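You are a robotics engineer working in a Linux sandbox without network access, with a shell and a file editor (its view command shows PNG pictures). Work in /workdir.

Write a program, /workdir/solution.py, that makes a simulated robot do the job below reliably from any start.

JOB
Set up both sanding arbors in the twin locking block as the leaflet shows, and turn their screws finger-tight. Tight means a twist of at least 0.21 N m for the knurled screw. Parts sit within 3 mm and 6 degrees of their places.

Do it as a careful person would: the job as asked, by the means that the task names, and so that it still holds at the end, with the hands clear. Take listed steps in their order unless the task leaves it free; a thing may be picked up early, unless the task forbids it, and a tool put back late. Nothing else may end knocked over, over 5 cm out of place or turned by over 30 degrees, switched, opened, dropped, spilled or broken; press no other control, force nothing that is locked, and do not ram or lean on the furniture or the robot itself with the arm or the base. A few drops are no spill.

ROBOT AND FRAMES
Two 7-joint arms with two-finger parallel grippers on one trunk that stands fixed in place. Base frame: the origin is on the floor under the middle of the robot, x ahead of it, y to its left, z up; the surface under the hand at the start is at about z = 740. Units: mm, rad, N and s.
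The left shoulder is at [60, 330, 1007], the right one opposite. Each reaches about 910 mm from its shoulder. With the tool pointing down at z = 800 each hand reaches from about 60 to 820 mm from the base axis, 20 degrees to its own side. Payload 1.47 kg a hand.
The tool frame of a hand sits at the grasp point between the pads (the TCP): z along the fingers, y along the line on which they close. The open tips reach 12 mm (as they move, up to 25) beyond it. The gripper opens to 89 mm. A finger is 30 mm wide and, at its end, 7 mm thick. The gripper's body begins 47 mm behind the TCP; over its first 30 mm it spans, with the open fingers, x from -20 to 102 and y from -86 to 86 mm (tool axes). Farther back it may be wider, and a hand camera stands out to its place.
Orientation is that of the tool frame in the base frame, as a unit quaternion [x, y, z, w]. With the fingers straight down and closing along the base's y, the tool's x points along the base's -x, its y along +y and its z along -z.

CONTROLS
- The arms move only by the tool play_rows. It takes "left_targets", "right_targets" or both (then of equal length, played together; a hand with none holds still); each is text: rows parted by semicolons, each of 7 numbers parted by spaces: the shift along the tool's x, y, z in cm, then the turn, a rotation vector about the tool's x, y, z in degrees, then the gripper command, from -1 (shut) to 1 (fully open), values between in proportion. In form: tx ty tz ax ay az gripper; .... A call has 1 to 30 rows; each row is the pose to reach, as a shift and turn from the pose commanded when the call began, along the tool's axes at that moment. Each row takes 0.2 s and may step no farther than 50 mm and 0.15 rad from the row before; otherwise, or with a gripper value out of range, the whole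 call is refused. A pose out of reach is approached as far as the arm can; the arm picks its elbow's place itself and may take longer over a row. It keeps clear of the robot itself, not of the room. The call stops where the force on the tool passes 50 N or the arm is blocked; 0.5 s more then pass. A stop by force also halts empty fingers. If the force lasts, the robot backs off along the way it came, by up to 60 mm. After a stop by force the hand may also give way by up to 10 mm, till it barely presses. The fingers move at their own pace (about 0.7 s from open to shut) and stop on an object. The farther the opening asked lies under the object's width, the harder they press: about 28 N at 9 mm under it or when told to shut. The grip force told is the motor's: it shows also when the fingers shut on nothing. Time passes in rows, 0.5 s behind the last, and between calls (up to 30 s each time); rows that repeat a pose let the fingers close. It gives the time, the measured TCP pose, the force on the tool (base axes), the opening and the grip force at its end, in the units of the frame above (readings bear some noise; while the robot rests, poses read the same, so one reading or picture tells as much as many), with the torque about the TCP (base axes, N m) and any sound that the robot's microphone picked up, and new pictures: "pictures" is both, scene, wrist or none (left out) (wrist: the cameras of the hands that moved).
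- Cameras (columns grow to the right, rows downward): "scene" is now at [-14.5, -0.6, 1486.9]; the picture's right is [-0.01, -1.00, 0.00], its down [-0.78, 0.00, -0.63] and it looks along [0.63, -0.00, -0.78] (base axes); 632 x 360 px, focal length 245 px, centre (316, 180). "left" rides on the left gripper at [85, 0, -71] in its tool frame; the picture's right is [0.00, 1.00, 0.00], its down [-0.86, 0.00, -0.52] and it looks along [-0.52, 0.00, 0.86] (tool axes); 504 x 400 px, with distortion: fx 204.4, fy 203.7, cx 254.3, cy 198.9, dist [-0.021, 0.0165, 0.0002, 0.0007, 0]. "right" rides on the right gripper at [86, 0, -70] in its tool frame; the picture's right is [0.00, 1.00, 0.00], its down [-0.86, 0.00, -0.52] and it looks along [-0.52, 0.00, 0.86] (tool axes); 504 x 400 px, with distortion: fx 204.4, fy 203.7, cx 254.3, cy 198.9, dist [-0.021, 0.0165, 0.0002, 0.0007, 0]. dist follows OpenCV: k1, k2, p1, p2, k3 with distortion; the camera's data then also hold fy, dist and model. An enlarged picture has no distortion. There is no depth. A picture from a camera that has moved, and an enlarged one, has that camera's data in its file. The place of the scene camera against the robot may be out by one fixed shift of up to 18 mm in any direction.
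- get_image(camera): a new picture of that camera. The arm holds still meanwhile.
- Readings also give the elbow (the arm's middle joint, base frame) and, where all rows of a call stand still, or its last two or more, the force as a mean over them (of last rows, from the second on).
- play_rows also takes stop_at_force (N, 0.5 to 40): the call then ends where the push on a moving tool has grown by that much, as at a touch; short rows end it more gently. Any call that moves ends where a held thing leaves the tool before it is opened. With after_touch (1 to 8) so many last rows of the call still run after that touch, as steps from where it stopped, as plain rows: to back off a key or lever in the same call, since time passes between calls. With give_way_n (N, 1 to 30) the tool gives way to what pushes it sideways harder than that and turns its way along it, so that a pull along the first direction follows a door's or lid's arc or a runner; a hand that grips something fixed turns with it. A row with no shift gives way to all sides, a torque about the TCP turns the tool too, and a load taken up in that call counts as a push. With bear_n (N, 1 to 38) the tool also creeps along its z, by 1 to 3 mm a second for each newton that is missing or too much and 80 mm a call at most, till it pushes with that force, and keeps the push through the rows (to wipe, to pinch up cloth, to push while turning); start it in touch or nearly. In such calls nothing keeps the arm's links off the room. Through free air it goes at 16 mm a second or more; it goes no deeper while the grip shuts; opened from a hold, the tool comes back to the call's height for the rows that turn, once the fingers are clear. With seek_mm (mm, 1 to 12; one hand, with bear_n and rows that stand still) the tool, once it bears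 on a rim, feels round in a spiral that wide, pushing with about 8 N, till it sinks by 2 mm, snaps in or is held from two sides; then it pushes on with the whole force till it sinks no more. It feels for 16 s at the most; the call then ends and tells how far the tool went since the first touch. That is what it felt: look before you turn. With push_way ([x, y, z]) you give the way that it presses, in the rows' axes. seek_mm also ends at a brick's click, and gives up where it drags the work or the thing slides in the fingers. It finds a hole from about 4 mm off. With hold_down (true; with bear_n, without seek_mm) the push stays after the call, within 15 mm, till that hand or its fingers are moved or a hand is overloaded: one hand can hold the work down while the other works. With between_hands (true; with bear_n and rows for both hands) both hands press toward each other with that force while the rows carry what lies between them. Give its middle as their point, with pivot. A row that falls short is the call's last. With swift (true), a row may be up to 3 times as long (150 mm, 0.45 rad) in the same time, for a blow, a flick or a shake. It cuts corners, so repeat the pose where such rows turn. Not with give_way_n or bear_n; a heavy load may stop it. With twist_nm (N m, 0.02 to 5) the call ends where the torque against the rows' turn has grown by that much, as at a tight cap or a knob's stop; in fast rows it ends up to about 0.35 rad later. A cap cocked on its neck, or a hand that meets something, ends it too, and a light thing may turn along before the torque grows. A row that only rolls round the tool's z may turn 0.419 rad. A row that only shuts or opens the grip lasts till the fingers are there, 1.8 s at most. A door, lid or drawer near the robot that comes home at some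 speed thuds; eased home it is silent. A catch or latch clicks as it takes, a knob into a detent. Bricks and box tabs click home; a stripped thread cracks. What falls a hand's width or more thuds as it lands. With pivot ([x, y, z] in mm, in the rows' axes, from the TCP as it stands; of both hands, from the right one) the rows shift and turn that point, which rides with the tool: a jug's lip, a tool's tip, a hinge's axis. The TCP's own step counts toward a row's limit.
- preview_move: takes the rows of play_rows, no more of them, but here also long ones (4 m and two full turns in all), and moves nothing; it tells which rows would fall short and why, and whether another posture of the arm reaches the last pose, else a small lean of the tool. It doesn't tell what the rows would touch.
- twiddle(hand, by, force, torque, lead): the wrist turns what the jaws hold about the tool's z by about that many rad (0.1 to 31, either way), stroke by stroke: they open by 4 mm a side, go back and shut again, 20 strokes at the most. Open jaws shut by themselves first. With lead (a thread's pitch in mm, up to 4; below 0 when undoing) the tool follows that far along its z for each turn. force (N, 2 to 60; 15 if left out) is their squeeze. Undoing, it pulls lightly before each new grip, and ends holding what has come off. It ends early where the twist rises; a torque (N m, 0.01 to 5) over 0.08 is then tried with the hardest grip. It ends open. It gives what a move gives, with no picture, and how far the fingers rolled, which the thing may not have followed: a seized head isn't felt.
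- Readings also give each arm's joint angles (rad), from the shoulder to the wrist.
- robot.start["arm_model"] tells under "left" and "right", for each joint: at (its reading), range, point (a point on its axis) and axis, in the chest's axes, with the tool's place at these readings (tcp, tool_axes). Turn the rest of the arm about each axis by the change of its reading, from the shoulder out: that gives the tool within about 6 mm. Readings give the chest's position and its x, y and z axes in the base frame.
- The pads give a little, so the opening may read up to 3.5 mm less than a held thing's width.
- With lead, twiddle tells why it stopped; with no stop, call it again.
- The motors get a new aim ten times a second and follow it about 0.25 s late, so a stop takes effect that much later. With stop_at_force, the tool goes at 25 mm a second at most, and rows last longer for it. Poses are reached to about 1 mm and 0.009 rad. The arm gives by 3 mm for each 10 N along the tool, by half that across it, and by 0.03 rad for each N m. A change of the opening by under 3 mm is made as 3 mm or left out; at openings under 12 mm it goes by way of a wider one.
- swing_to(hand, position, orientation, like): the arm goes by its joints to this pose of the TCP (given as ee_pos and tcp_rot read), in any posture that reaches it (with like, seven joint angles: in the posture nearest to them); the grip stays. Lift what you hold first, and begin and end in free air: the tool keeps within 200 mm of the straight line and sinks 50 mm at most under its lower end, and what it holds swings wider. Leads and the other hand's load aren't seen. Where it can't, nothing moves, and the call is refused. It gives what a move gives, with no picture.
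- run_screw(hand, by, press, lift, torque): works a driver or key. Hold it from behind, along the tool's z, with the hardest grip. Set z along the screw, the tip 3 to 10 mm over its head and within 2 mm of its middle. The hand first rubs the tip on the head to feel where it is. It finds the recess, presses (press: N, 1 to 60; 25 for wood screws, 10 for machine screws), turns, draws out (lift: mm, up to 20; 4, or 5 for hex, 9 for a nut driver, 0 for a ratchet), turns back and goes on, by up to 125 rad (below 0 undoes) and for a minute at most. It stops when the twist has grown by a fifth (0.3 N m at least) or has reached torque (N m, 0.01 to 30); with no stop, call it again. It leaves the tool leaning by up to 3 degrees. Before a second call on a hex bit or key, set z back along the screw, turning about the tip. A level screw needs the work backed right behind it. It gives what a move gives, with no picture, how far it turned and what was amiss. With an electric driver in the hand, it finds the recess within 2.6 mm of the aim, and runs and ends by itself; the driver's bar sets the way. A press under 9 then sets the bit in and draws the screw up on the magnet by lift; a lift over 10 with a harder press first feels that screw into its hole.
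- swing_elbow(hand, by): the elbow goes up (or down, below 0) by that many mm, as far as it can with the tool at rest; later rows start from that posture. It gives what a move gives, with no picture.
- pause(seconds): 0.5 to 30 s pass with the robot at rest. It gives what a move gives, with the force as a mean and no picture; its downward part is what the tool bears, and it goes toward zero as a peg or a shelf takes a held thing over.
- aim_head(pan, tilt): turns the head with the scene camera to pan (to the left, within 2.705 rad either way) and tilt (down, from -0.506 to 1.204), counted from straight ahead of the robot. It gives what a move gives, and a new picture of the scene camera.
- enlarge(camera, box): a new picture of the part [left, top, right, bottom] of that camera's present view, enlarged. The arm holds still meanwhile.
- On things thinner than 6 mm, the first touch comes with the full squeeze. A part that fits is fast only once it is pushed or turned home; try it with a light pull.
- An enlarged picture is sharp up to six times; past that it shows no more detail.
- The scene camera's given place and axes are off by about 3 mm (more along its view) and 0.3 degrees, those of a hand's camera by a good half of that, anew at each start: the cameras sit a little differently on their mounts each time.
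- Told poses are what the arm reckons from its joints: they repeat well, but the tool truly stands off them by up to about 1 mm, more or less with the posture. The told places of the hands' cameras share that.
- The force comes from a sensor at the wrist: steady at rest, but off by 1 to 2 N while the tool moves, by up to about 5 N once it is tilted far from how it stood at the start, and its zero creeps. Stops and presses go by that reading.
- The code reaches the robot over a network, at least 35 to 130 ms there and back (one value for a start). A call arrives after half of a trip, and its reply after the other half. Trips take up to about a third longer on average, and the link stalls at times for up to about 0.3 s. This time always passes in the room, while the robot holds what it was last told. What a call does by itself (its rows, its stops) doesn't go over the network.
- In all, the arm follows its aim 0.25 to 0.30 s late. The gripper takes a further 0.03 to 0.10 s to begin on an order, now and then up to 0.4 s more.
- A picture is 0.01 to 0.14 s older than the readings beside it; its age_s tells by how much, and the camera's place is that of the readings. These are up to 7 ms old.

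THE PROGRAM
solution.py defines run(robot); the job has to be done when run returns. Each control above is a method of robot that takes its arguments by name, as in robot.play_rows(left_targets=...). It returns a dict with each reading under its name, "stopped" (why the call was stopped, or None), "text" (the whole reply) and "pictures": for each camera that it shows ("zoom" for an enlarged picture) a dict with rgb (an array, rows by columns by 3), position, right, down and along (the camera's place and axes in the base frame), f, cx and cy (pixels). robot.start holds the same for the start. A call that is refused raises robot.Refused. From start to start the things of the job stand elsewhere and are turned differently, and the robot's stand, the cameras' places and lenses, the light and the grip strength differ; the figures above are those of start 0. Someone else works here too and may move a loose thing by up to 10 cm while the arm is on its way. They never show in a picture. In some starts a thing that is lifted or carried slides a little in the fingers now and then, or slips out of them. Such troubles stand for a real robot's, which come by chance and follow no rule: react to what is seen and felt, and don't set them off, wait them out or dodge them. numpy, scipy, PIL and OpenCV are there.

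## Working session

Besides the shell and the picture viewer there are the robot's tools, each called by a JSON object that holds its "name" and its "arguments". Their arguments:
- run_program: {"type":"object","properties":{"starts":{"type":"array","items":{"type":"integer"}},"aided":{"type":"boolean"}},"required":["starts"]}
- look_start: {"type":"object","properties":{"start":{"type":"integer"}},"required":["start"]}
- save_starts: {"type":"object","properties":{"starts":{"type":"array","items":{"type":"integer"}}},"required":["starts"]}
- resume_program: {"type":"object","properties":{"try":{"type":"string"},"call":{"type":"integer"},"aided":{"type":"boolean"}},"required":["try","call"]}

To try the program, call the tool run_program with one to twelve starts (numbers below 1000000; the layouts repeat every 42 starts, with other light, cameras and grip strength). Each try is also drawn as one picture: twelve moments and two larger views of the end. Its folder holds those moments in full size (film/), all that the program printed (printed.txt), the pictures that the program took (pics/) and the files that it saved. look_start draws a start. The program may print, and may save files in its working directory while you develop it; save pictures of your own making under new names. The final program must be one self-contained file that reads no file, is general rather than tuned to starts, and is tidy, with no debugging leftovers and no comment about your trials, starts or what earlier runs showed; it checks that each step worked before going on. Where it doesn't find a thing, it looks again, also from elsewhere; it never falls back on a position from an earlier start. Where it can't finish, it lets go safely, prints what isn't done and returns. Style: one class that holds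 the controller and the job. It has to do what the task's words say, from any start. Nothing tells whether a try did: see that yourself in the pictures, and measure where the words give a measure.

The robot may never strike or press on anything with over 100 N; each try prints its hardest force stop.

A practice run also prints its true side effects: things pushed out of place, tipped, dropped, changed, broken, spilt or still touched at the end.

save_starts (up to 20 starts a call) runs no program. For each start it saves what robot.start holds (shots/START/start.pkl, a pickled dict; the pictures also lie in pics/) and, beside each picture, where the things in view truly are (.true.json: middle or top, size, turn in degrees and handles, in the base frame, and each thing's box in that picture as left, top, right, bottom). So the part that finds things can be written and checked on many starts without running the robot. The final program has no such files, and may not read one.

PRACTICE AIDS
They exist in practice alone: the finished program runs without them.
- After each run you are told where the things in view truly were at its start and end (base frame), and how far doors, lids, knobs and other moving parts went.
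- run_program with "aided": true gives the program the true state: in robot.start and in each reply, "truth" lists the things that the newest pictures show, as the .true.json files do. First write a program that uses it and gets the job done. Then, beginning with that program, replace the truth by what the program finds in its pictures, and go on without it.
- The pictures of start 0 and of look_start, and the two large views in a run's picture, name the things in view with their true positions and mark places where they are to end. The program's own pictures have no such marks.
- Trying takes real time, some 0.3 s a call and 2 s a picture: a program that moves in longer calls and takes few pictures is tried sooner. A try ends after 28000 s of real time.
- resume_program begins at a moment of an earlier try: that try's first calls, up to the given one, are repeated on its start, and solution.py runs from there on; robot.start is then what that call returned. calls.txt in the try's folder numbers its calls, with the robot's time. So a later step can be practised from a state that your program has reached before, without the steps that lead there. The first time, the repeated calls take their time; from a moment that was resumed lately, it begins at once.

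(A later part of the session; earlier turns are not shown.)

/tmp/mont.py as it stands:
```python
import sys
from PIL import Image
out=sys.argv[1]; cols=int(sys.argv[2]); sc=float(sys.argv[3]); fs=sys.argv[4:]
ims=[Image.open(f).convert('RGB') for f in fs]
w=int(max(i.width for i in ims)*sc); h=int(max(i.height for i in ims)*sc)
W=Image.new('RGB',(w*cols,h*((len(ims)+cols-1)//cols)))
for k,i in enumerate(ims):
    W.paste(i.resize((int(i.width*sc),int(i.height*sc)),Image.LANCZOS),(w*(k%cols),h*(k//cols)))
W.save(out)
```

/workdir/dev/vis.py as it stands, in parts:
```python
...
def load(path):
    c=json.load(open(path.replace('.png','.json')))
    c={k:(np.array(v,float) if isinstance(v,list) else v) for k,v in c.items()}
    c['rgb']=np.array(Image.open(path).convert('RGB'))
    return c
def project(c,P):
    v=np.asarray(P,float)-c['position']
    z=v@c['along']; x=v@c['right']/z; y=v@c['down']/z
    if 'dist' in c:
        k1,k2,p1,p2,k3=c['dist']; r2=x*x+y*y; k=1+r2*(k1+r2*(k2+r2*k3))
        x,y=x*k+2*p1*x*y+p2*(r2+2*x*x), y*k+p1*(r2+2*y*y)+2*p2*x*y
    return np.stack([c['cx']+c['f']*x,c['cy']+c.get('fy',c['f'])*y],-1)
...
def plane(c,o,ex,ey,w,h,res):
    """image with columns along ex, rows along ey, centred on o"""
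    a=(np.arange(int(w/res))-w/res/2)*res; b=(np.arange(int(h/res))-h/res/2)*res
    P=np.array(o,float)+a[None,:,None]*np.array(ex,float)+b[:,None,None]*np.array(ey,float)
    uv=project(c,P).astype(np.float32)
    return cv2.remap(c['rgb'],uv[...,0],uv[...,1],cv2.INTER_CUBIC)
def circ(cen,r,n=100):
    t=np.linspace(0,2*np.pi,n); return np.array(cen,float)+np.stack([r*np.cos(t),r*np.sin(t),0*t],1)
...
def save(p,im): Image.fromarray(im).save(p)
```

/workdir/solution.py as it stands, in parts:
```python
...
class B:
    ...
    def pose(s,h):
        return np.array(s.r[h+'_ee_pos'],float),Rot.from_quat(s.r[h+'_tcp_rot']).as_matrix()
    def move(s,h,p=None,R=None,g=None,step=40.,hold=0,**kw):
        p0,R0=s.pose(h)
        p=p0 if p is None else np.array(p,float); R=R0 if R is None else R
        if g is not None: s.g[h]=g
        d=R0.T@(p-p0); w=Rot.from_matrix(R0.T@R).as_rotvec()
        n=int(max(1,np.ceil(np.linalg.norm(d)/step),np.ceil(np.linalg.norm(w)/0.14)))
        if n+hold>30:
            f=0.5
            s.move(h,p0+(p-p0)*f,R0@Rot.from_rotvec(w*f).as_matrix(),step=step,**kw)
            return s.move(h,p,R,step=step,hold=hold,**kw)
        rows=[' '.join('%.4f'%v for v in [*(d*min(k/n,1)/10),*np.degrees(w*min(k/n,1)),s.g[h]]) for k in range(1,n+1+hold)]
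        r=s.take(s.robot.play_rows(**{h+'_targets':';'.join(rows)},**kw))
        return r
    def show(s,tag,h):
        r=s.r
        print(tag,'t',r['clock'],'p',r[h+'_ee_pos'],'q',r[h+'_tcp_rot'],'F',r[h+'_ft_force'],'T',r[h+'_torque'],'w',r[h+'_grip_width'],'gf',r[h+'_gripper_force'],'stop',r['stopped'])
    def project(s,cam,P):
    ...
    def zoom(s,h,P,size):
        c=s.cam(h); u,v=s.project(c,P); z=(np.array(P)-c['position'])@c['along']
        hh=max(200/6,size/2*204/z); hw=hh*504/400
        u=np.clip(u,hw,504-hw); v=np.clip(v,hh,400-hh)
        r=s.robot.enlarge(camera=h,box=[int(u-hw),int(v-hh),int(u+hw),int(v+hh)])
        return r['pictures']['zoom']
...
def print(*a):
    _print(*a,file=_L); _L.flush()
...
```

```bash
cd /workdir; cut -c1-330 runs/008_start4/log.txt | sed 's/stopped in row/SR/; s/: the force on the tool changed.*//; s/ T \[[^]]*\]//' ; python3 /tmp/mont.py /tmp/m.png 5 0.7 $(ls runs/008_start4/pics/*zoom.png | tail -n 17)
```

```text
a t 55.0 p [598.9, -83.5, 1000.9] q [0.0, 1.0, -0.001, -0.001] F [0.5, 0.2, -0.3] w 48.9 gf 0.1 stop None
zero t 55.9 p [598.4, -83.4, 1000.4] q [0.0, 1.0, 0.0, 0.0] F [0.0, 0.3, -0.1] w 48.9 gf 0.1 stop None
zero t 56.7 p [598.6, -83.5, 1000.3] q [0.0, 1.0, 0.0, 0.0] F [0.1, 0.4, -0.2] w 48.9 gf 0.0 stop None
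zero t 57.6 p [598.6, -83.5, 1000.3] q [0.0, 1.0, 0.0, 0.0] F [-0.1, 0.4, -0.2] w 48.9 gf 0.0 stop None
x-.3 t 58.5 p [598.6, -83.5, 1000.3] q [0.0, 1.0, 0.0, 0.0] F [0.0, 0.3, -0.2] w 48.9 gf 0.1 stop None
x-.3 t 59.4 p [597.3, -83.4, 1000.5] q [0.0, 1.0, 0.0, 0.0] F [0.0, 0.4, -0.3] w 48.9 gf 0.1 stop None
x-.3 t 60.2 p [597.3, -83.4, 1000.4] q [0.0, 1.0, 0.0, 0.0] F [0.1, 0.3, -0.2] w 48.9 gf 0.1 stop None
x-.3 t 61.1 p [597.3, -83.4, 1000.4] q [0.0, 1.0, 0.0, 0.0] F [0.0, 0.4, -0.2] w 48.9 gf 0.1 stop None
x+.3 t 62.0 p [597.3, -83.4, 1000.4] q [0.0, 1.0, 0.0, 0.0] F [0.0, 0.4, -0.2] w 48.9 gf 0.1 stop None
x+.3 t 62.8 p [597.3, -83.4, 1000.4] q [0.0, 1.0, 0.0, 0.0] F [0.1, 0.5, -0.3] w 48.9 gf 0.1 stop None
x+.3 t 63.7 p [597.3, -83.4, 1000.4] q [0.0, 1.0, 0.0, 0.0] F [0.1, 0.4, -0.4] w 48.9 gf 0.0 stop None
x+.3 t 64.5 p [598.7, -83.4, 1000.2] q [0.0, 1.0, 0.0, 0.0] F [0.1, 0.5, -0.3] w 48.9 gf 0.1 stop None
z-5 t 65.4 p [598.5, -83.6, 995.0] q [0.0, 1.0, 0.0, 0.0] F [0.0, 0.3, -0.4] w 48.9 gf 0.2 stop None
z-5 t 66.3 p [598.4, -83.4, 989.8] q [0.0, 1.0, 0.0, 0.0] F [0.0, 0.3, -0.1] w 48.9 gf 0.1 stop None
z-5 t 67.1 p [598.5, -83.0, 985.5] q [0.0, 1.0, 0.0, 0.0] F [0.2, 0.5, -0.2] w 48.9 gf 0.1 stop None
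z-5 t 68.0 p [598.4, -83.1, 980.0] q [0.0, 1.0, 0.0, -0.001] F [0.2, 0.5, -0.2] w 48.9 gf 0.1 stop None
z+5 hold t 69.5 p [598.3, -83.1, 985.3] q [0.0, 1.0, 0.0, 0.0] F [0.2, 0.2, -0.2] w 48.9 gf 0.0 stop None
z+5 hold t 70.9 p [598.2, -83.6, 989.7] q [0.0, 1.0, 0.0, 0.0] F [0.6, 0.4, -0.6] w 48.9 gf 0.0 stop None
at t 77.3 p [495.8, -157.8, 766.3] q [0.0, 1.0, 0.0, 0.0] F [0.1, 0.3, -0.2] w 48.9 gf 0.0 stop None
grip t 78.5 p [495.7, -157.9, 766.4] q [0.0, 1.0, 0.0, 0.0] F [0.1, 0.4, -0.1] w 0.0 gf 16.4 stop None
lift t 80.4 p [496.0, -158.1, 999.8] q [0.0, 1.0, 0.0, 0.002] F [0.1, 0.4, -0.5] w 0.0 gf 17.2 stop None
over t 85.0 p [597.8, -83.4, 958.7] q [-0.004, 1.0, -0.001, -0.001] F [0.0, 0.4, -0.4] w 0.0 gf 16.9 stop None
down 895.3 t 86.4 p [598.4, -83.4, 953.2] q [-0.004, 1.0, -0.001, -0.001] F [-0.2, 0.5, -0.1] w 0.0 gf 17.1 stop SR 4 (right hand)
seek t 103.7 p [597.9, -85.8, 953.8] q [-0.004, 1.0, 0.003, 0.002] F [0.9, 3.9, 7.8] w 0.0 gf 16.8 stop None

at t 113.5 p [423.4, -177.8, 762.7] q [-0.001, 1.0, 0.0, 0.003] F [0.4, 0.8, -0.5] w 69.9 gf 0.0 stop None
grip t 115.3 p [423.4, -177.6, 763.1] q [0.0, 1.0, 0.0, 0.003] F [0.8, 0.7, -0.2] w 49.7 gf 26.1 stop None
lift t 117.2 p [423.8, -178.7, 999.6] q [0.0, 1.0, -0.001, -0.001] F [0.1, 0.4, -1.5] w 49.7 gf 25.6 stop None
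over t 122.2 p [600.0, -83.3, 955.3] q [-0.001, 1.0, -0.003, -0.001] F [0.4, 0.4, -0.8] w 49.7 gf 25.9 stop None
down 900.7 t 123.5 p [599.6, -83.0, 951.8] q [-0.001, 1.0, -0.003, -0.001] F [-0.7, 0.1, -0.5] w 49.7 gf 25.7 stop SR 3 (right hand)
seek t 135.5 p [597.1, -82.7, 892.4] q [0.002, 1.0, 0.0, 0.007] F [0.4, 0.1, -0.2] w 54.9 gf 27.9 stop SR 3 (right hand): it sank and bears again, or is held from two sides; the commanded pose is now the measured one

at t 145.1 p [418.6, -33.5, 766.7] q [0.0, 1.0, -0.001, -0.001] F [0.5, 0.7, -0.2] w 49.9 gf 0.1 stop None
grip t 146.4 p [418.1, -33.5, 766.2] q [0.0, 1.0, 0.0, 0.004] F [0.2, 0.6, 0.0] w 35.1 gf 27.9 stop None
lift t 148.4 p [419.4, -33.5, 1000.1] q [-0.001, 1.0, 0.002, -0.003] F [0.4, 0.2, -1.3] w 35.1 gf 27.9 stop None
over t 154.6 p [598.2, -83.4, 959.7] q [-0.001, 1.0, 0.0, 0.0] F [0.3, 0.5, -1.0] w 35.1 gf 28.1 stop None
down 924.7 t 156.9 p [598.6, -83.2, 921.2] q [0.004, 1.0, -0.001, 0.0] F [1.7, 1.5, -0.6] w 35.1 gf 27.5 stop None
at t 166.2 p [570.7, -324.5, 764.1] q [0.001, 1.0, -0.003, -0.001] F [0.3, 0.9, -0.1] w 69.7 gf 0.1 stop None
grip t 168.4 p [571.2, -324.2, 764.7] q [0.0, 1.0, -0.003, 0.0] F [-0.2, -0.2, 2.1] w 49.9 gf 25.4 stop None
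lift t 170.3 p [569.6, -325.2, 999.1] q [0.001, 1.0, 0.002, 0.002] F [0.4, 0.2, -1.0] w 49.7 gf 26.2 stop None
over t 175.3 p [598.4, -83.5, 956.8] q [0.0, 1.0, 0.002, 0.0] F [0.6, 0.5, -0.7] w 49.7 gf 25.7 stop None
down 931.1 t 176.8 p [598.1, -83.4, 951.1] q [0.0, 1.0, -0.002, 0.0] F [0.1, 0.9, -0.9] w 54.3 gf 27.7 stop SR 4 (right hand)
seek t 181.4 p [597.9, -82.8, 923.0] q [0.002, 1.0, -0.005, 0.002] F [0.2, 0.9, 0.7] w 54.9 gf 28.0 stop SR 3 (right hand): it sank and bears again, or is held from two sides; the commanded pose is now the measured one

at t 190.2 p [498.1, -11.7, 766.5] q [0.001, 1.0, 0.0, 0.0] F [-0.1, 1.0, -0.2] w 48.1 gf 0.0 stop None
grip t 191.8 p [498.2, -11.9, 766.5] q [0.001, 1.0, 0.002, 0.0] F [0.2, 1.3, -0.5] w 33.5 gf 27.7 stop None
lift t 193.8 p [497.5, -11.1, 1000.8] q [0.0, 1.0, -0.001, -0.001] F [0.0, 0.7, -0.7] w 33.5 gf 27.5 stop None
over t 198.2 p [598.3, -83.1, 959.3] q [0.0, 1.0, -0.003, 0.0] F [0.4, 0.8, -0.7] w 33.5 gf 27.4 stop None
down 951.5 t 199.5 p [598.4, -83.0, 951.2] q [0.0, 1.0, 0.002, 0.001] F [0.0, -0.3, 3.5] w 33.5 gf 27.7 stop None
at t 208.3 p [592.6, -248.7, 796.8] q [0.002, 1.0, -0.003, 0.0] F [0.4, 0.6, -0.5] w 44.7 gf 0.1 stop None
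grip t 209.6 p [592.9, -249.1, 797.0] q [0.002, 1.0, -0.003, 0.0] F [0.1, 0.7, -0.4] w 28.1 gf 28.0 stop None
down t 216.7 p [597.8, -83.0, 974.2] q [-0.004, 1.0, -0.003, 0.001] F [1.1, 1.8, 0.0] w 28.1 gf 27.4 stop SR 9 (right hand)
tw t 280.7 p [597.9, -83.2, 969.5] q [-0.499, 0.866, 0.003, -0.002] F [0.0, 1.3, -0.4] w 42.1 gf 0.1 stop None
['clock: 280.7', 'head pan, tilt: [0.049, 0.918]', 'fingers rolled: 20.944', 'strokes: 7'] ['stopped', 'text', 'clock', 'head pan, tilt', 'fingers rolled', 'strokes', 'truth', 'pictures']
tw t 343.1 p [598.7, -83.4, 967.9] q [-0.498, 0.867, -0.002, 0.002] F [0.1, 1.0, -0.5] w 42.1 gf 0.0 stop None
['clock: 343.1', 'head pan, tilt: [0.049, 0.918]', 'fingers rolled: 15.708', 'strokes: 6'] ['stopped', 'text', 'clock', 'head pan, tilt', 'fingers rolled', 'strokes', 'truth', 'pictures']
tw t 389.3 p [597.5, -82.8, 967.6] q [0.998, -0.066, 0.007, 0.003] F [0.1, 1.1, -0.3] w 41.6 gf 0.2 stop the twist at the wrist rose to the torque asked for
['clock: 389.3', 'head pan, tilt: [0.049, 0.918]', 'fingers rolled: 8.203', 'strokes: 5', 'stopped: the twist at the wrist rose to the torque asked for'] ['stopped', 'text', 'clock', 'head pan, tilt', 'fingers rolled', 'strokes', 'truth', 'pictures']
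```

View /tmp/m.png

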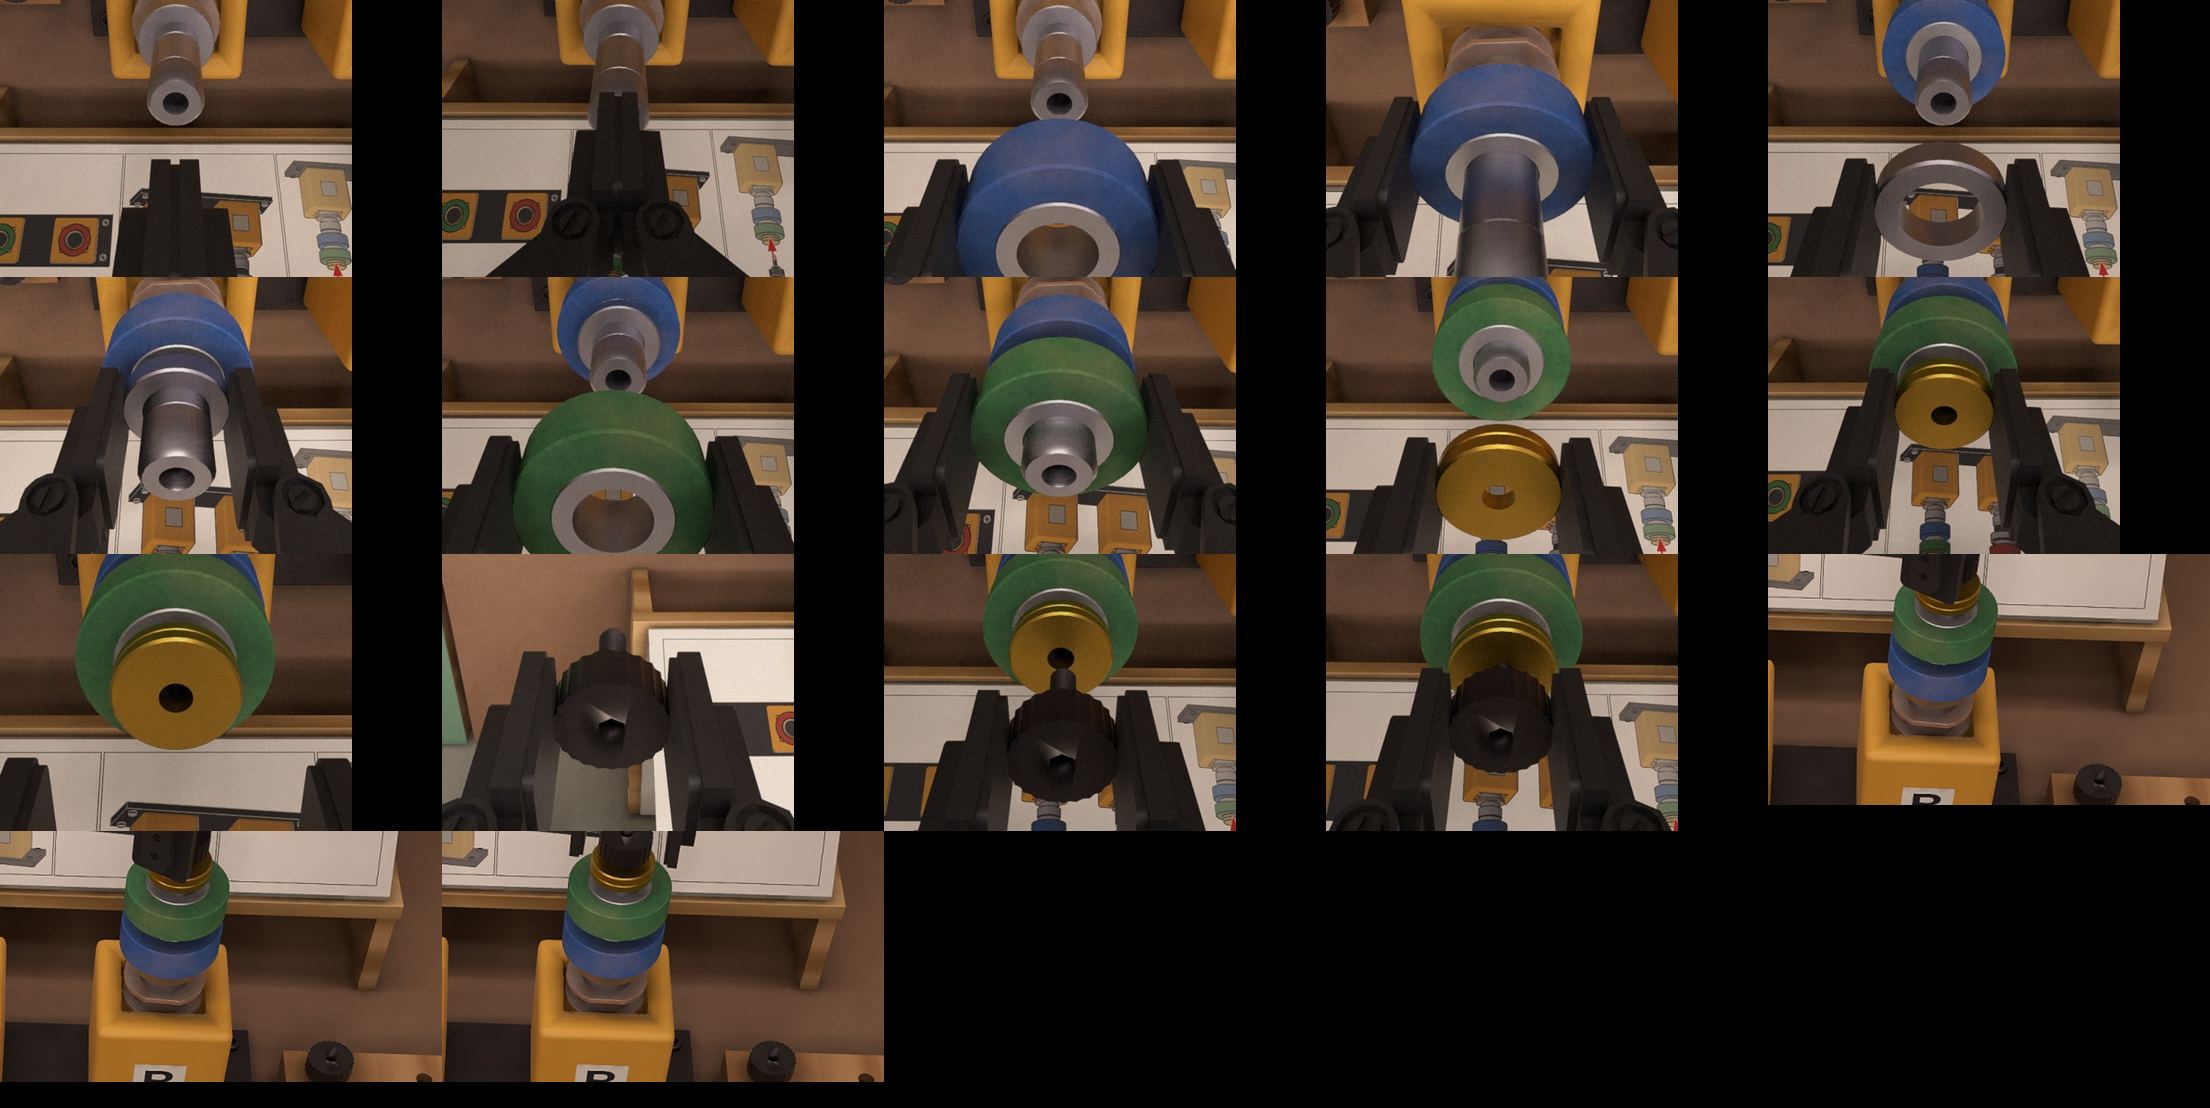

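```bash
cd /workdir
cat > /tmp/a.py <<'E'
import sys,glob; sys.path.insert(0,'/workdir/dev')
from vis import *
for f in glob.glob('/workdir/runs/007*/truth.json')+glob.glob('/workdir/shots/*/pics/*.true.json'):
    T=json.load(open(f)); T=T['things'] if isinstance(T,dict) else T
    for t in T:
        if 'leaflet' in t['name'] or 'block' in t['name']: print(t)
allT={}
for i in range(20):
    for c in ['scene','left','right']:
        for t in json.load(open(f'/workdir/shots/{i}/pics/000_{c}.true.json'))['things']:
            allT.setdefault(t['name'],set()).add(tuple(t['centre'])+(t.get('yaw',0),))
for n,v in allT.items():
    v=np.array(list(v)); print(n,v.min(0),v.max(0))
def grid(im,res,o0,o1,st=50):
    h,w=im.shape[:2]
    for k in range(-500,501,st):
        x=int(w/2+k/res); y=int(h/2+k/res)
        if 0<=x<w: cv2.line(im,(x,0),(x,h),(0,200,0),1); cv2.putText(im,str(o0-k),(x+1,12),0,.4,(255,255,255))
        if 0<=y<h: cv2.line(im,(0,y),(w,y),(0,200,0),1); cv2.putText(im,str(o1-k),(0,y-2),0,.4,(255,255,255))
    return im
d='/workdir/runs/007_start9/pics/'
L=load(d+'003_left.png'); R=load(d+'005_right.png')
rows=[]
for z in (740,860):
    rows.append(np.hstack([grid(plane(c,[650,0,z],[0,-1,0],[-1,0,0],900,500 if z>800 else 660,1),1,0,650) for c in (L,R)]))
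save('/tmp/m.png',np.vstack(rows))
E
python3 /tmp/a.py | cut -c1-200 | uniq | head -30
```

```text
{'name': 'arbor leaflet', 'centre': [787.0, -17.0, 953.0], 'size': [420.0, 193.0, 265.0], 'yaw': -90.0, 'tilt': 0, 'foot_top_z': [820.0, 1085.0]}
{'name': 'arbor leaflet', 'centre': [787.0, -17.0, 953.0], 'size': [420.0, 193.0, 265.0], 'yaw': -90.0, 'tilt': 0, 'foot_top_z': [820.0, 1085.0], 'box': [273, 79, 380, 156]}
{'name': 'arbor leaflet', 'centre': [787.0, -17.0, 953.0], 'size': [420.0, 193.0, 265.0], 'yaw': -90.0, 'tilt': 0, 'foot_top_z': [820.0, 1085.0], 'box': [226, 268, 407, 354]}
{'name': 'arbor leaflet', 'centre': [787.0, -17.0, 953.0], 'size': [420.0, 193.0, 265.0], 'yaw': -90.0, 'tilt': 0, 'foot_top_z': [820.0, 1085.0], 'box': [28, 264, 267, 352]}
{'name': 'arbor leaflet', 'centre': [787.0, -17.0, 953.0], 'size': [420.0, 193.0, 265.0], 'yaw': -90.0, 'tilt': 0, 'foot_top_z': [820.0, 1085.0], 'box': [278, 28, 424, 137]}
{'name': 'arbor leaflet', 'centre': [787.0, -17.0, 953.0], 'size': [420.0, 193.0, 265.0], 'yaw': -90.0, 'tilt': 0, 'foot_top_z': [820.0, 1085.0], 'box': [213, 266, 452, 351]}
{'name': 'arbor leaflet', 'centre': [787.0, -17.0, 953.0], 'size': [420.0, 193.0, 265.0], 'yaw': -90.0, 'tilt': 0, 'foot_top_z': [820.0, 1085.0], 'box': [11, 272, 267, 375]}
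long arbor [ 436.  213.  835. -128.] [655. 312. 835. -38.]
black distance ring [ 483. -138.  747.   68.] [569. -38. 747. 120.]
guide bearing [409.  86. 746.  66.] [521. 191. 746. 125.]
silver distance ring [ 402. -203.  744.   62.] [571. 155. 744. 122.]
red sanding drum [ 416. -389.  750.   59.] [ 524. -283.  750.  120.]
cup washer [482. -67. 745.  57.] [619. 172. 745. 126.]
blue sanding drum [ 412. -245.  750.   67.] [ 482. -124.  750.  120.]
green polishing drum [ 517. -324.  749.   58.] [ 612. -211.  749.  120.]
knurled screw [ 593. -343.  764.   66.] [ 715. -189.  764.  127.]
arbor stand [ 480.  221.  780. -128.] [610. 296. 780. -63.]
scrap tray [518. 423. 755. -90.] [568. 473. 755. -90.]
screw stand [ 593. -314.  753. -104.] [ 647. -219.  753.  -55.]
arbor leaflet [787. -17. 953. -90.] [787. -17. 953. -90.]
```

View /tmp/m.png

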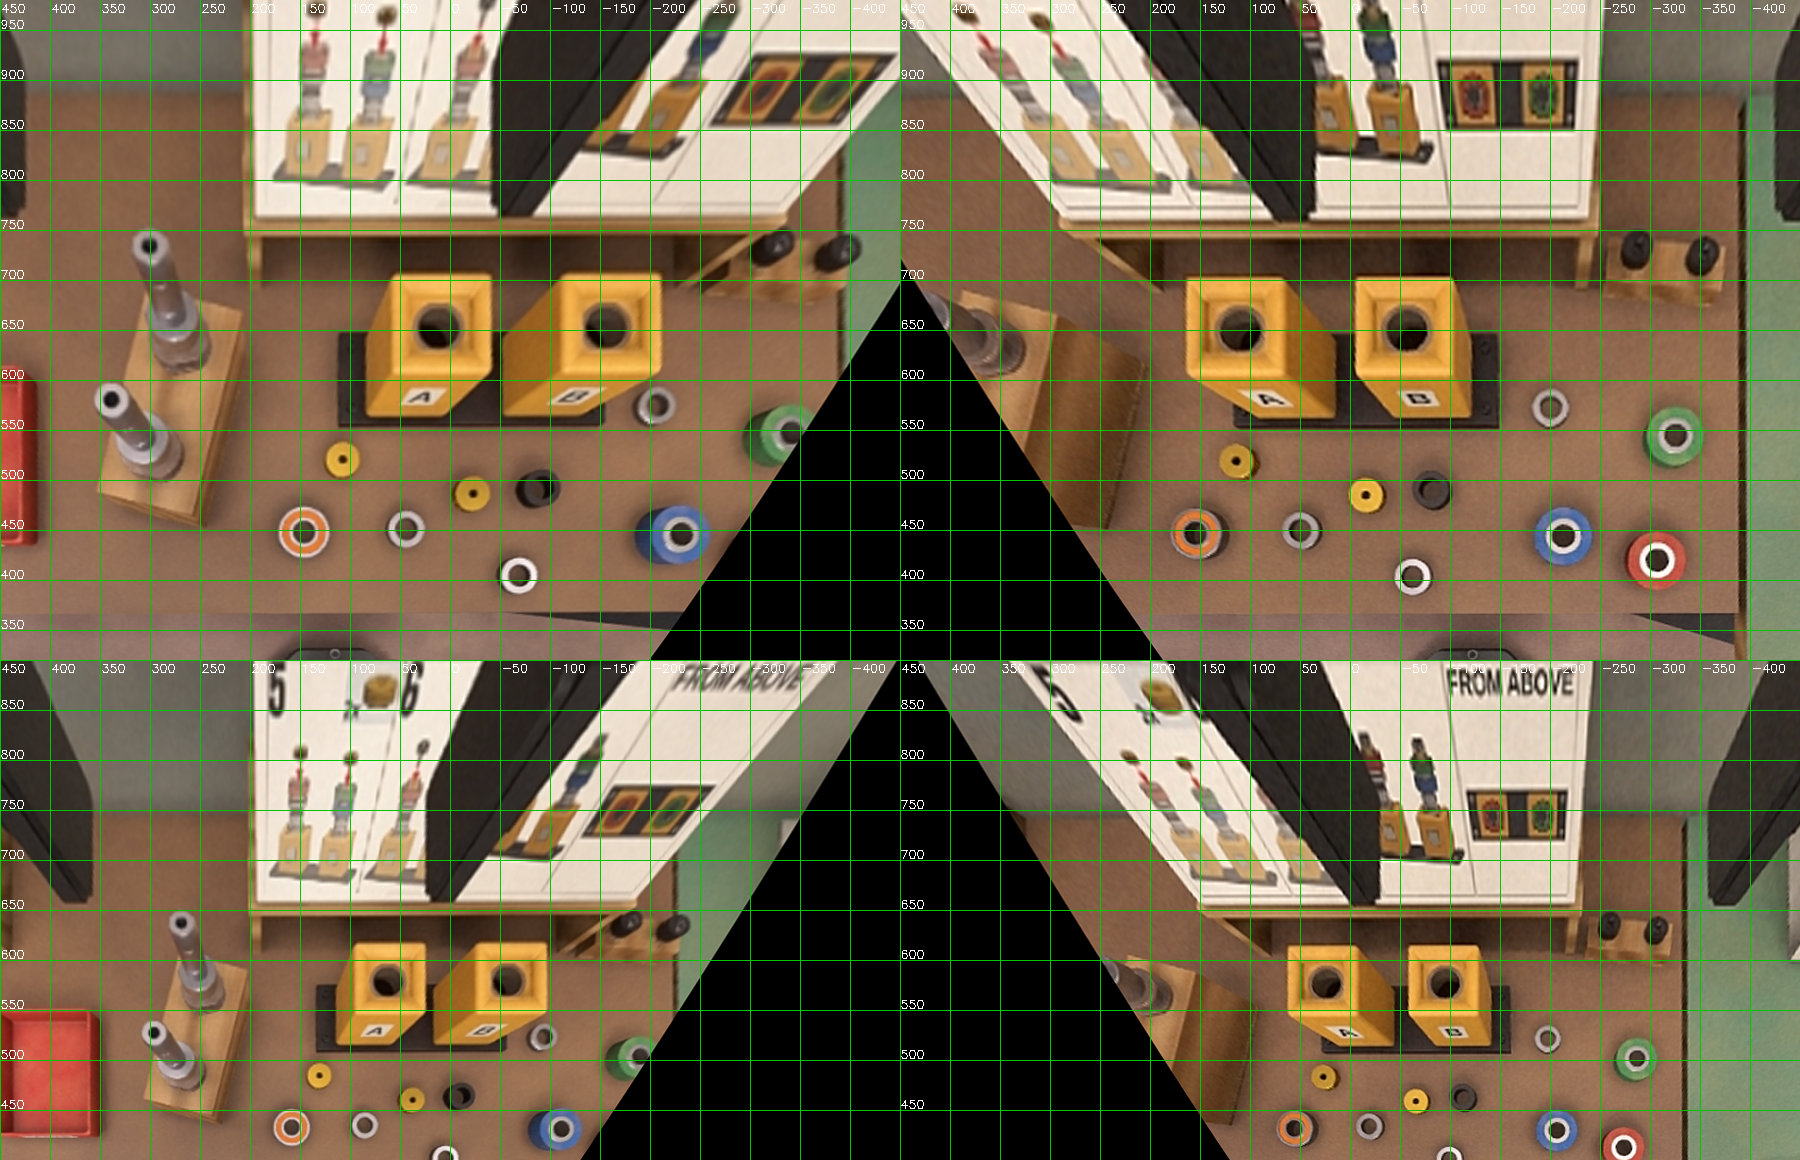

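```bash
cd /workdir
cat > /tmp/a.py <<'E'
import sys,glob; sys.path.insert(0,'/workdir/dev')
from vis import *
ANN={'black':(12.5,16.5),'silver':(12.5,16.5),'guide':(15.5,19.5),'red':(19,25),'blue':(19,25),'green':(19,25),'cup':(7,14),'knurled':(5,11)}
S={}
tabs=[]
for i in range(20):
    for cam in ['left','right']:
        c=load(f'/workdir/shots/{i}/pics/000_{cam}.png')
        im=plane(c,[470,c['position'][1]*.5,740],[0,1,0],[1,0,0],400,160,2).reshape(-1,3); im=im[im.sum(1)>0]
        tab=np.median(im,0); tabs.append(tab)
        for t in json.load(open(f'/workdir/shots/{i}/pics/000_{cam}.true.json'))['things']:
            k=t['name'].split()[0]
            if k in ANN and 'box' in t:
                cen=t['centre'][:2]+[t['foot_top_z'][1]]
                P=np.vstack([circ(cen,r,30) for r in np.linspace(*ANN[k],3)]); uv=project(c,P)
                if uv.min()<5 or uv[:,0].max()>498 or uv[:,1].max()>215: continue
                col=np.median(c['rgb'][uv[:,1].round().astype(int),uv[:,0].round().astype(int)],0)
                l=np.log((col+5)/(tab+5))
                S.setdefault(k,[]).append([l.mean(),l[0]-l[1],l[2]-l[1]])
tabs=np.array(tabs); print(tabs.min(0),tabs.max(0),np.median(tabs,0)); l=np.log(tabs+5); print(np.percentile(np.c_[l[:,0]-l[:,1],l[:,2]-l[:,1]],[0,50,100],axis=0).T)
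for k,v in S.items(): print(k,len(v),np.percentile(v,[0,5,50,95,100],axis=0).T.round(2).tolist())
E
python3 /tmp/a.py; python3 /tmp/mont.py /tmp/m.png 3 0.9 shots/{12,13,14,15,16,17,18,19}/pics/000_scene.png
```

```text
[114.  85.  65.] [173. 134. 109.] [146.5 111.   87. ]
[[ 0.21  0.26  0.33]
 [-0.32 -0.23 -0.16]]
black 38 [[-0.81, -0.7, -0.59, -0.46, -0.42], [-0.13, -0.13, -0.1, -0.06, -0.05], [0.09, 0.12, 0.15, 0.18, 0.2]]
guide 40 [[0.02, 0.08, 0.17, 0.31, 0.32], [0.03, 0.09, 0.17, 0.25, 0.27], [-0.42, -0.37, -0.21, -0.03, -0.02]]
silver 115 [[-0.11, 0.08, 0.38, 0.67, 0.75], [-0.27, -0.22, -0.18, -0.12, -0.01], [0.04, 0.16, 0.21, 0.25, 0.25]]
cup 73 [[-0.23, -0.15, 0.02, 0.19, 0.32], [-0.07, -0.02, 0.0, 0.04, 0.06], [-0.76, -0.72, -0.67, -0.61, -0.59]]
blue 32 [[0.05, 0.06, 0.09, 0.14, 0.15], [-0.49, -0.49, -0.43, -0.4, -0.35], [0.57, 0.57, 0.6, 0.62, 0.64]]
green 23 [[-0.02, -0.01, 0.02, 0.04, 0.05], [-0.59, -0.57, -0.52, -0.48, -0.46], [-0.18, -0.18, -0.16, -0.14, -0.12]]
red 24 [[-0.07, -0.04, 0.01, 0.05, 0.05], [0.3, 0.34, 0.41, 0.44, 0.44], [0.04, 0.04, 0.06, 0.07, 0.09]]
```

View /tmp/m.png

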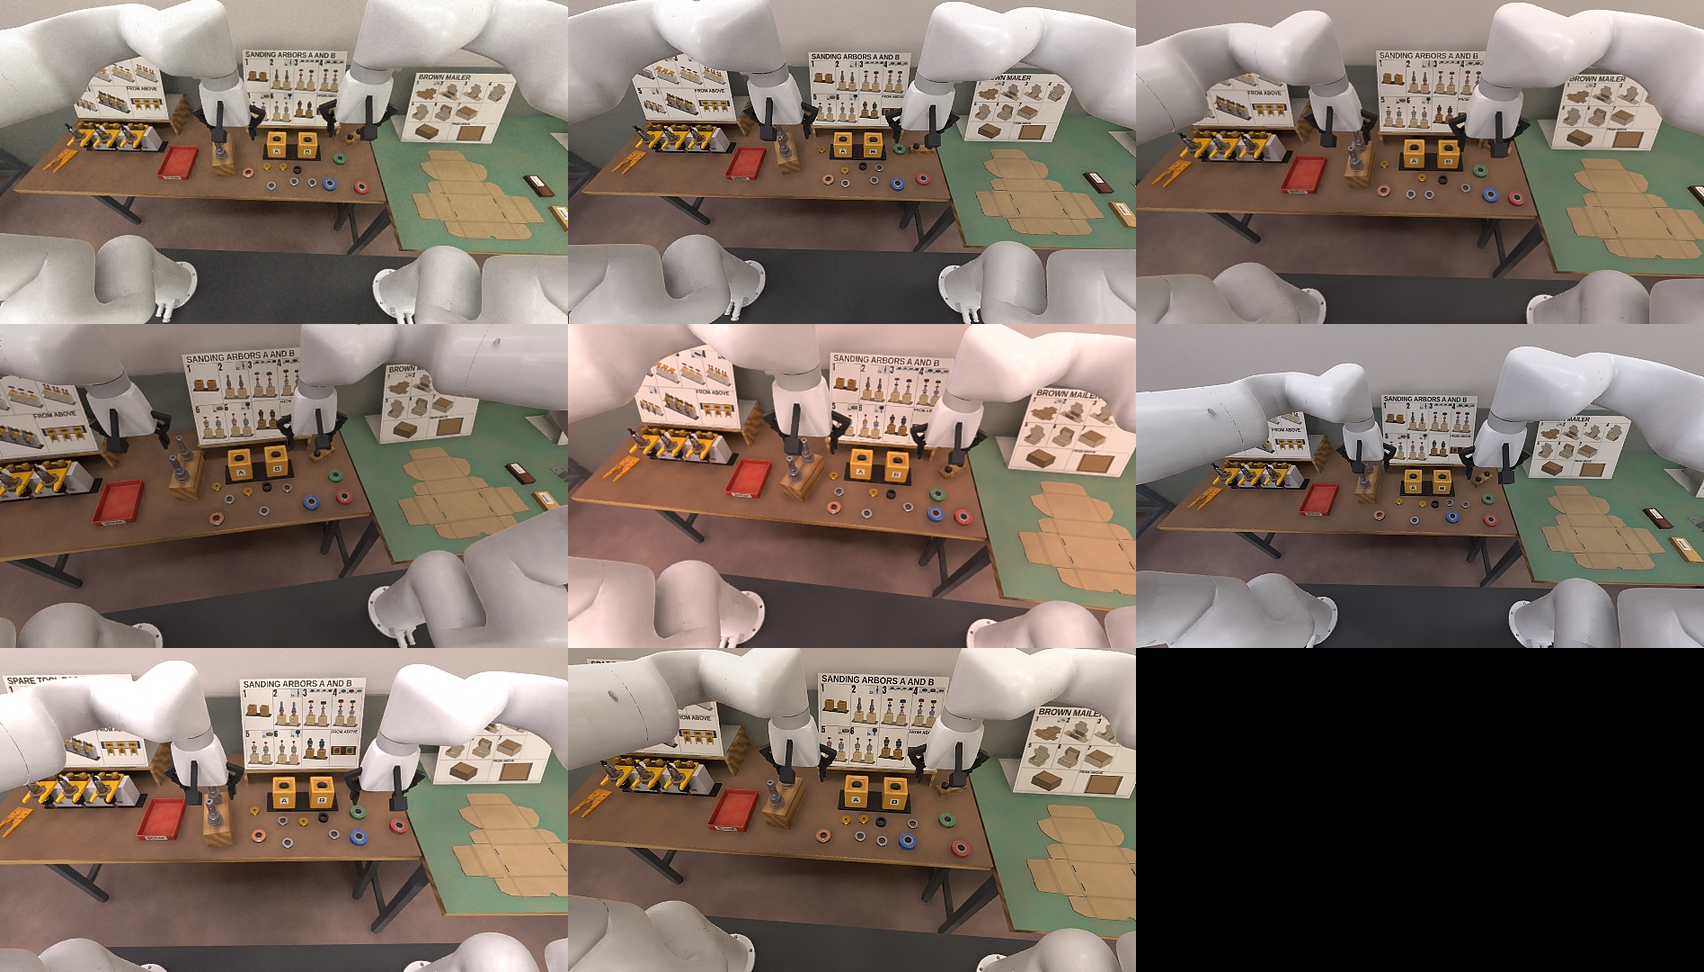

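```bash
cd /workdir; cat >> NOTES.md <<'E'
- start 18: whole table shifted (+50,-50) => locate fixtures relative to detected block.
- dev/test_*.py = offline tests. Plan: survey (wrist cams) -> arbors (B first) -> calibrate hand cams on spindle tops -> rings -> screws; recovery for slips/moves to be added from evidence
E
cat > dev/main.py <<'E'
"""Sets up the two sanding arbors in the twin locking block as the leaflet shows.

Lengths are in mm and angles in degrees unless a name says otherwise.
"""
import cv2
import numpy as np
from scipy.ndimage import gaussian_filter1d, maximum_filter, uniform_filter1d
from scipy.optimize import least_squares
from scipy.spatial.transform import Rotation

TABLE = 740.0
UP = np.array([0.0, 0.0, 1.0])
DOWN = np.diag([-1.0, 1.0, -1.0])
SIDE = {"left": 1.0, "right": -1.0}

# Loose parts. rims: (radius, depth under the top) of the edges that show from above.
# band: the radii between which the top has its colour.
# tint: that colour against the table's, as logarithms (brightness, red/green, blue/green).
DRUM_RIMS = ((11.15, 0), (16.75, 0))
PARTS = {
    "red drum": dict(width=56, height=20, rims=DRUM_RIMS, band=(19, 25), tint=(0.0, 0.41, 0.06)),
    "blue drum": dict(width=56, height=20, rims=DRUM_RIMS, band=(19, 25), tint=(0.1, -0.43, 0.6)),
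    "green drum": dict(width=56, height=18, rims=DRUM_RIMS, band=(19, 25), tint=(0.0, -0.52, -0.16)),
    "bearing": dict(width=50, height=12, rims=((11.2, 0), (21.35, 0), (24.15, 0)), band=(16, 19.5),
                    tint=(0.15, 0.28, -0.42)),
    "silver ring": dict(width=36, height=9, rims=((11.15, 0), (17.25, 0)), band=(12.7, 16),
                        tint=(0.4, -0.2, 0.22)),
    "black ring": dict(width=36, height=15, rims=((11.15, 0), (17.85, 0), (17.85, 14.5)), band=(12.7, 16),
                       tint=(-0.7, -0.1, 0.15)),
    "washer": dict(width=34, height=10, rims=((4.45, 0), (16.2, 0)), band=(7, 14), tint=(0.0, 0.0, -0.75)),
    "screw": dict(width=28, height=17, rims=((3.1, 0), (13.75, 0), (13.75, 17)), band=(6, 11),
                  tint=(-0.7, -0.1, 0.15)),
}
# The leaflet's steps 3 to 5, in their order.
RECIPE = (("A", "black ring"), ("A", "bearing"), ("B", "silver ring"), ("B", "blue drum"),
          ("A", "silver ring"), ("A", "red drum"), ("B", "silver ring"), ("B", "green drum"),
          ("A", "washer"), ("B", "washer"))

SOCKET_RIMS = ((16.3, 0), (20.75, 0))
SOCKET_Z = TABLE + 88
SOCKET_PITCH = 132.0
SPINDLE_RIMS = ((4.97, 0), (9.55, 0))
COLLAR_RIMS = ((18.3, 59.5),)
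SPINDLE_LENGTH = 59.5
ARBOR_LENGTH = 171.0
ARBOR_STAND_TOP = TABLE + 181     # top of an arbor that stands in its stand
ARBOR_SEATED_TOP = TABLE + 189    # and of one that is locked in the block
SCREW_STAND_TOP = TABLE + 43      # top of a screw that stands in its stand
SCREW_LENGTH = 37.0
THREAD_PITCH = 1.25
TIGHT_NM = 0.3
TRAVEL_Z = TABLE + 270


class Setback(Exception):
    """A step did not work and may be tried again."""


class Dropped(Setback):
    """The thing is no longer between the fingers."""


class GiveUp(Exception):
    """The job cannot be carried on."""


class ArborJob:
    """Controls both arms, reads their cameras and carries out the leaflet's steps."""

    def __init__(self, robot):
        self.robot = robot
        self.state = robot.start
        self.aim = {hand: self.pose(hand) for hand in SIDE}
        self.opening = {hand: 89.0 for hand in SIDE}
        self.held = {hand: None for hand in SIDE}
        self.roll_zero = {hand: self.state[hand + "_joint angles"][6] for hand in SIDE}
        self.mount = {hand: self.read_mount(hand) for hand in SIDE}
        self.camera_error = {hand: np.zeros(6) for hand in SIDE}
        self.table_colour = {}
        self.sockets = {}
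        self.spindles = {hand: {} for hand in SIDE}
        self.stacks = {"A": [], "B": []}
        self.things = []
        self.stands = {}
        self.to_do = []

    # ------------------------------------------------------------------ moving

    def pose(self, hand):
        return (np.array(self.state[hand + "_ee_pos"], float),
                Rotation.from_quat(self.state[hand + "_tcp_rot"]).as_matrix())

    def place_of(self, hand):
        return self.pose(hand)[0]

    @staticmethod
    def turn(axis, degrees):
        return Rotation.from_euler(axis, degrees, degrees=True).as_matrix()

    def yaw_of(self, hand):
        """The hand's turn about the vertical, with the full turns counted by the last joint."""
        closing = self.aim[hand][1][:, 1]
        yaw = np.degrees(np.arctan2(-closing[0], closing[1]))
        by_joint = SIDE[hand] * np.degrees(self.state[hand + "_joint angles"][6] - self.roll_zero[hand])
        return yaw + 360 * np.round((by_joint - yaw) / 360)

    @staticmethod
    def tip_length(opening):
        """How far the finger tips reach beyond the TCP at this opening."""
        return float(np.interp(opening, (22, 36, 48, 57, 66, 89), (25.3, 24.5, 23.1, 21.7, 19.8, 12.7)))

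    def play(self, hand, poses, **options):
        """Plays poses given in the base frame; returns why the call stopped, or None."""
        start, start_rot = self.aim[hand]
        grip = np.clip(self.opening[hand] / 44.5 - 1, -1, 1)
        rows = []
        for place, rot in poses:
            shift = start_rot.T @ (place - start) / 10
            twist = Rotation.from_matrix(start_rot.T @ rot).as_rotvec(degrees=True)
            rows.append(" ".join(f"{value:.4f}" for value in (*shift, *twist, grip)))
        self.state = self.robot.play_rows(**{hand + "_targets": "; ".join(rows)}, **options)
        (place, rot), (wanted, wanted_rot) = self.pose(hand), poses[-1]
        miss = Rotation.from_matrix(wanted_rot.T @ rot).as_rotvec()
        if self.state["stopped"] or np.linalg.norm(place - wanted) > 2.5 or np.linalg.norm(miss) > 0.03:
            self.aim[hand] = place, rot
        else:
            self.aim[hand] = (wanted + 0.35 * (place - wanted),
                              wanted_rot @ Rotation.from_rotvec(0.35 * miss).as_matrix())
        self.dbg_state(hand, options)  #DBG
        if self.held[hand] and self.state[hand + "_grip_width"] < 0.6 * self.held[hand]:
            self.held[hand] = None
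            raise Dropped("it slipped out of the fingers")
        return self.state["stopped"]

    def glide(self, hand, place, yaw=None, lean=0.0, step=40.0, **options):
        """Goes in a straight line; lean tips the hand about its closing line."""
        start, start_rot = self.aim[hand]
        place = np.asarray(place, float)
        swing = 0.0 if yaw is None else yaw - self.yaw_of(hand)
        end_rot = start_rot if yaw is None else self.turn("z", yaw) @ DOWN @ self.turn("y", lean)
        rest = Rotation.from_matrix(start_rot.T @ self.turn("z", -swing) @ end_rot).as_rotvec()
        angle = abs(np.radians(swing)) + np.linalg.norm(rest)
        count = int(np.ceil(max(np.linalg.norm(place - start) / step, angle / 0.135, 1e-3)))
        paces = np.array([0.35, 0.7] + [1.0] * (count - 1) + [0.7, 0.35]) if count > 2 else np.ones(count)
        poses = [(start + share * (place - start),
                  self.turn("z", share * swing) @ start_rot @ Rotation.from_rotvec(share * rest).as_matrix())
                 for share in np.cumsum(paces) / paces.sum()]
        for first in range(0, len(poses), 20):
            stopped = self.play(hand, poses[first:first + 20], **options)
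            if stopped:
                return stopped
        return None

    def move(self, hand, place, yaw=None, lean=0.0, step=40.0):
        """A move through free air, which has to arrive."""
        for _ in range(3):
            stopped = self.glide(hand, place, yaw, lean, step)
            if stopped and "force" in stopped:
                break
            turned = yaw is None or abs(self.yaw_of(hand) - yaw) < 3
            if turned and np.linalg.norm(self.place_of(hand) - place) < 3:
                return
        raise Setback(f"the {hand} hand did not get where it was sent")

    def stay(self, hand, rows=1, **options):
        return self.play(hand, [self.aim[hand]] * rows, **options)

    def lower(self, hand, z, force, step=5.0):
        """Goes straight down to z or to a touch; returns how far above z it ended."""
        self.glide(hand, [*self.aim[hand][0][:2], z], step=step, stop_at_force=force)
        return self.place_of(hand)[2] - z

    def rise(self, hand, z, step=30.0):
        if self.place_of(hand)[2] < z - 2:
            self.move(hand, [*self.aim[hand][0][:2], z], step=step)

    def travel(self, hand, place, yaw=0.0, lean=0.0, over=TRAVEL_Z):
        """Goes up, across and down; the other hand leaves the bench first."""
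        other = "left" if hand == "right" else "right"
        if SIDE[hand] * (place[1] - self.place_of(other)[1]) < 360 or SIDE[hand] * place[1] < 150:
            self.park(other)
        if np.linalg.norm(self.place_of(hand)[:2] - place[:2]) > 45 or abs(self.yaw_of(hand) - yaw) > 10:
            self.rise(hand, over)
            if place[2] < over:
                self.move(hand, [*place[:2], over], yaw, lean)
        self.move(hand, place, yaw, lean)

    def park(self, hand):
        rest = np.array([360.0, 400.0 * SIDE[hand], TRAVEL_Z + 70])
        if np.linalg.norm(self.place_of(hand) - rest) > 20:
            self.rise(hand, TRAVEL_Z)
            self.move(hand, rest, 0.0)

    def set_fingers(self, hand, opening):
        self.held[hand] = None
        self.opening[hand] = opening
        self.stay(hand, 2)

    def grasp(self, hand, width):
        """Shuts the fingers and checks that a thing of this width is between them."""
        self.set_fingers(hand, 0.0)
        found = self.state[hand + "_grip_width"]
        if not 0.85 * width - 1 < found < width + 2:
            self.set_fingers(hand, width + 14)
            raise Setback("the fingers did not close on it")
        self.held[hand] = width

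    # ----------------------------------------------------------------- cameras

    def read_mount(self, hand):
        """The hand camera's place and axes in the tool frame."""
        picture = self.robot.start["pictures"][hand]
        place, rot = self.pose(hand)
        axes = np.array([picture["right"], picture["down"], picture["along"]], float)
        return dict(place=rot.T @ (np.array(picture["position"]) - place), axes=axes @ rot,
                    f=picture["f"], cx=picture["cx"], cy=picture["cy"], size=picture["rgb"].shape[1::-1])

    def picture(self, hand, point, span):
        """An enlarged picture from a hand's camera that shows about span mm round the point."""
        mount, (place, rot) = self.mount[hand], self.pose(hand)
        ray = mount["axes"] @ (rot.T @ (np.asarray(point) - place) - mount["place"])
        middle = np.array([mount["cx"], mount["cy"]]) + mount["f"] * ray[:2] / ray[2]
        size = np.array(mount["size"], float)
        half = size / 2 * np.clip(span * mount["f"] / ray[2] / size[1], 1 / 6, 0.9)
        middle = np.clip(middle, half, size - half)
        box = [int(round(value)) for value in (*(middle - half), *(middle + half))]
        taken = self.robot.enlarge(camera=hand, box=box)["pictures"]["zoom"]
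        self.dbg_pic(hand, taken)  #DBG
        return self.make_view(hand, taken)

    def make_view(self, hand, taken):
        mount = self.mount[hand]
        axes = np.array([taken["right"], taken["down"], taken["along"]], float)
        rot = axes.T @ mount["axes"]
        error = self.camera_error[hand]
        rgb = np.asarray(taken["rgb"], np.float32)
        return dict(hand=hand, rgb=rgb, tone=cv2.GaussianBlur(np.log(rgb + 25), (0, 0), 0.7), rot=rot,
                    tcp=np.array(taken["position"]) - rot @ mount["place"],
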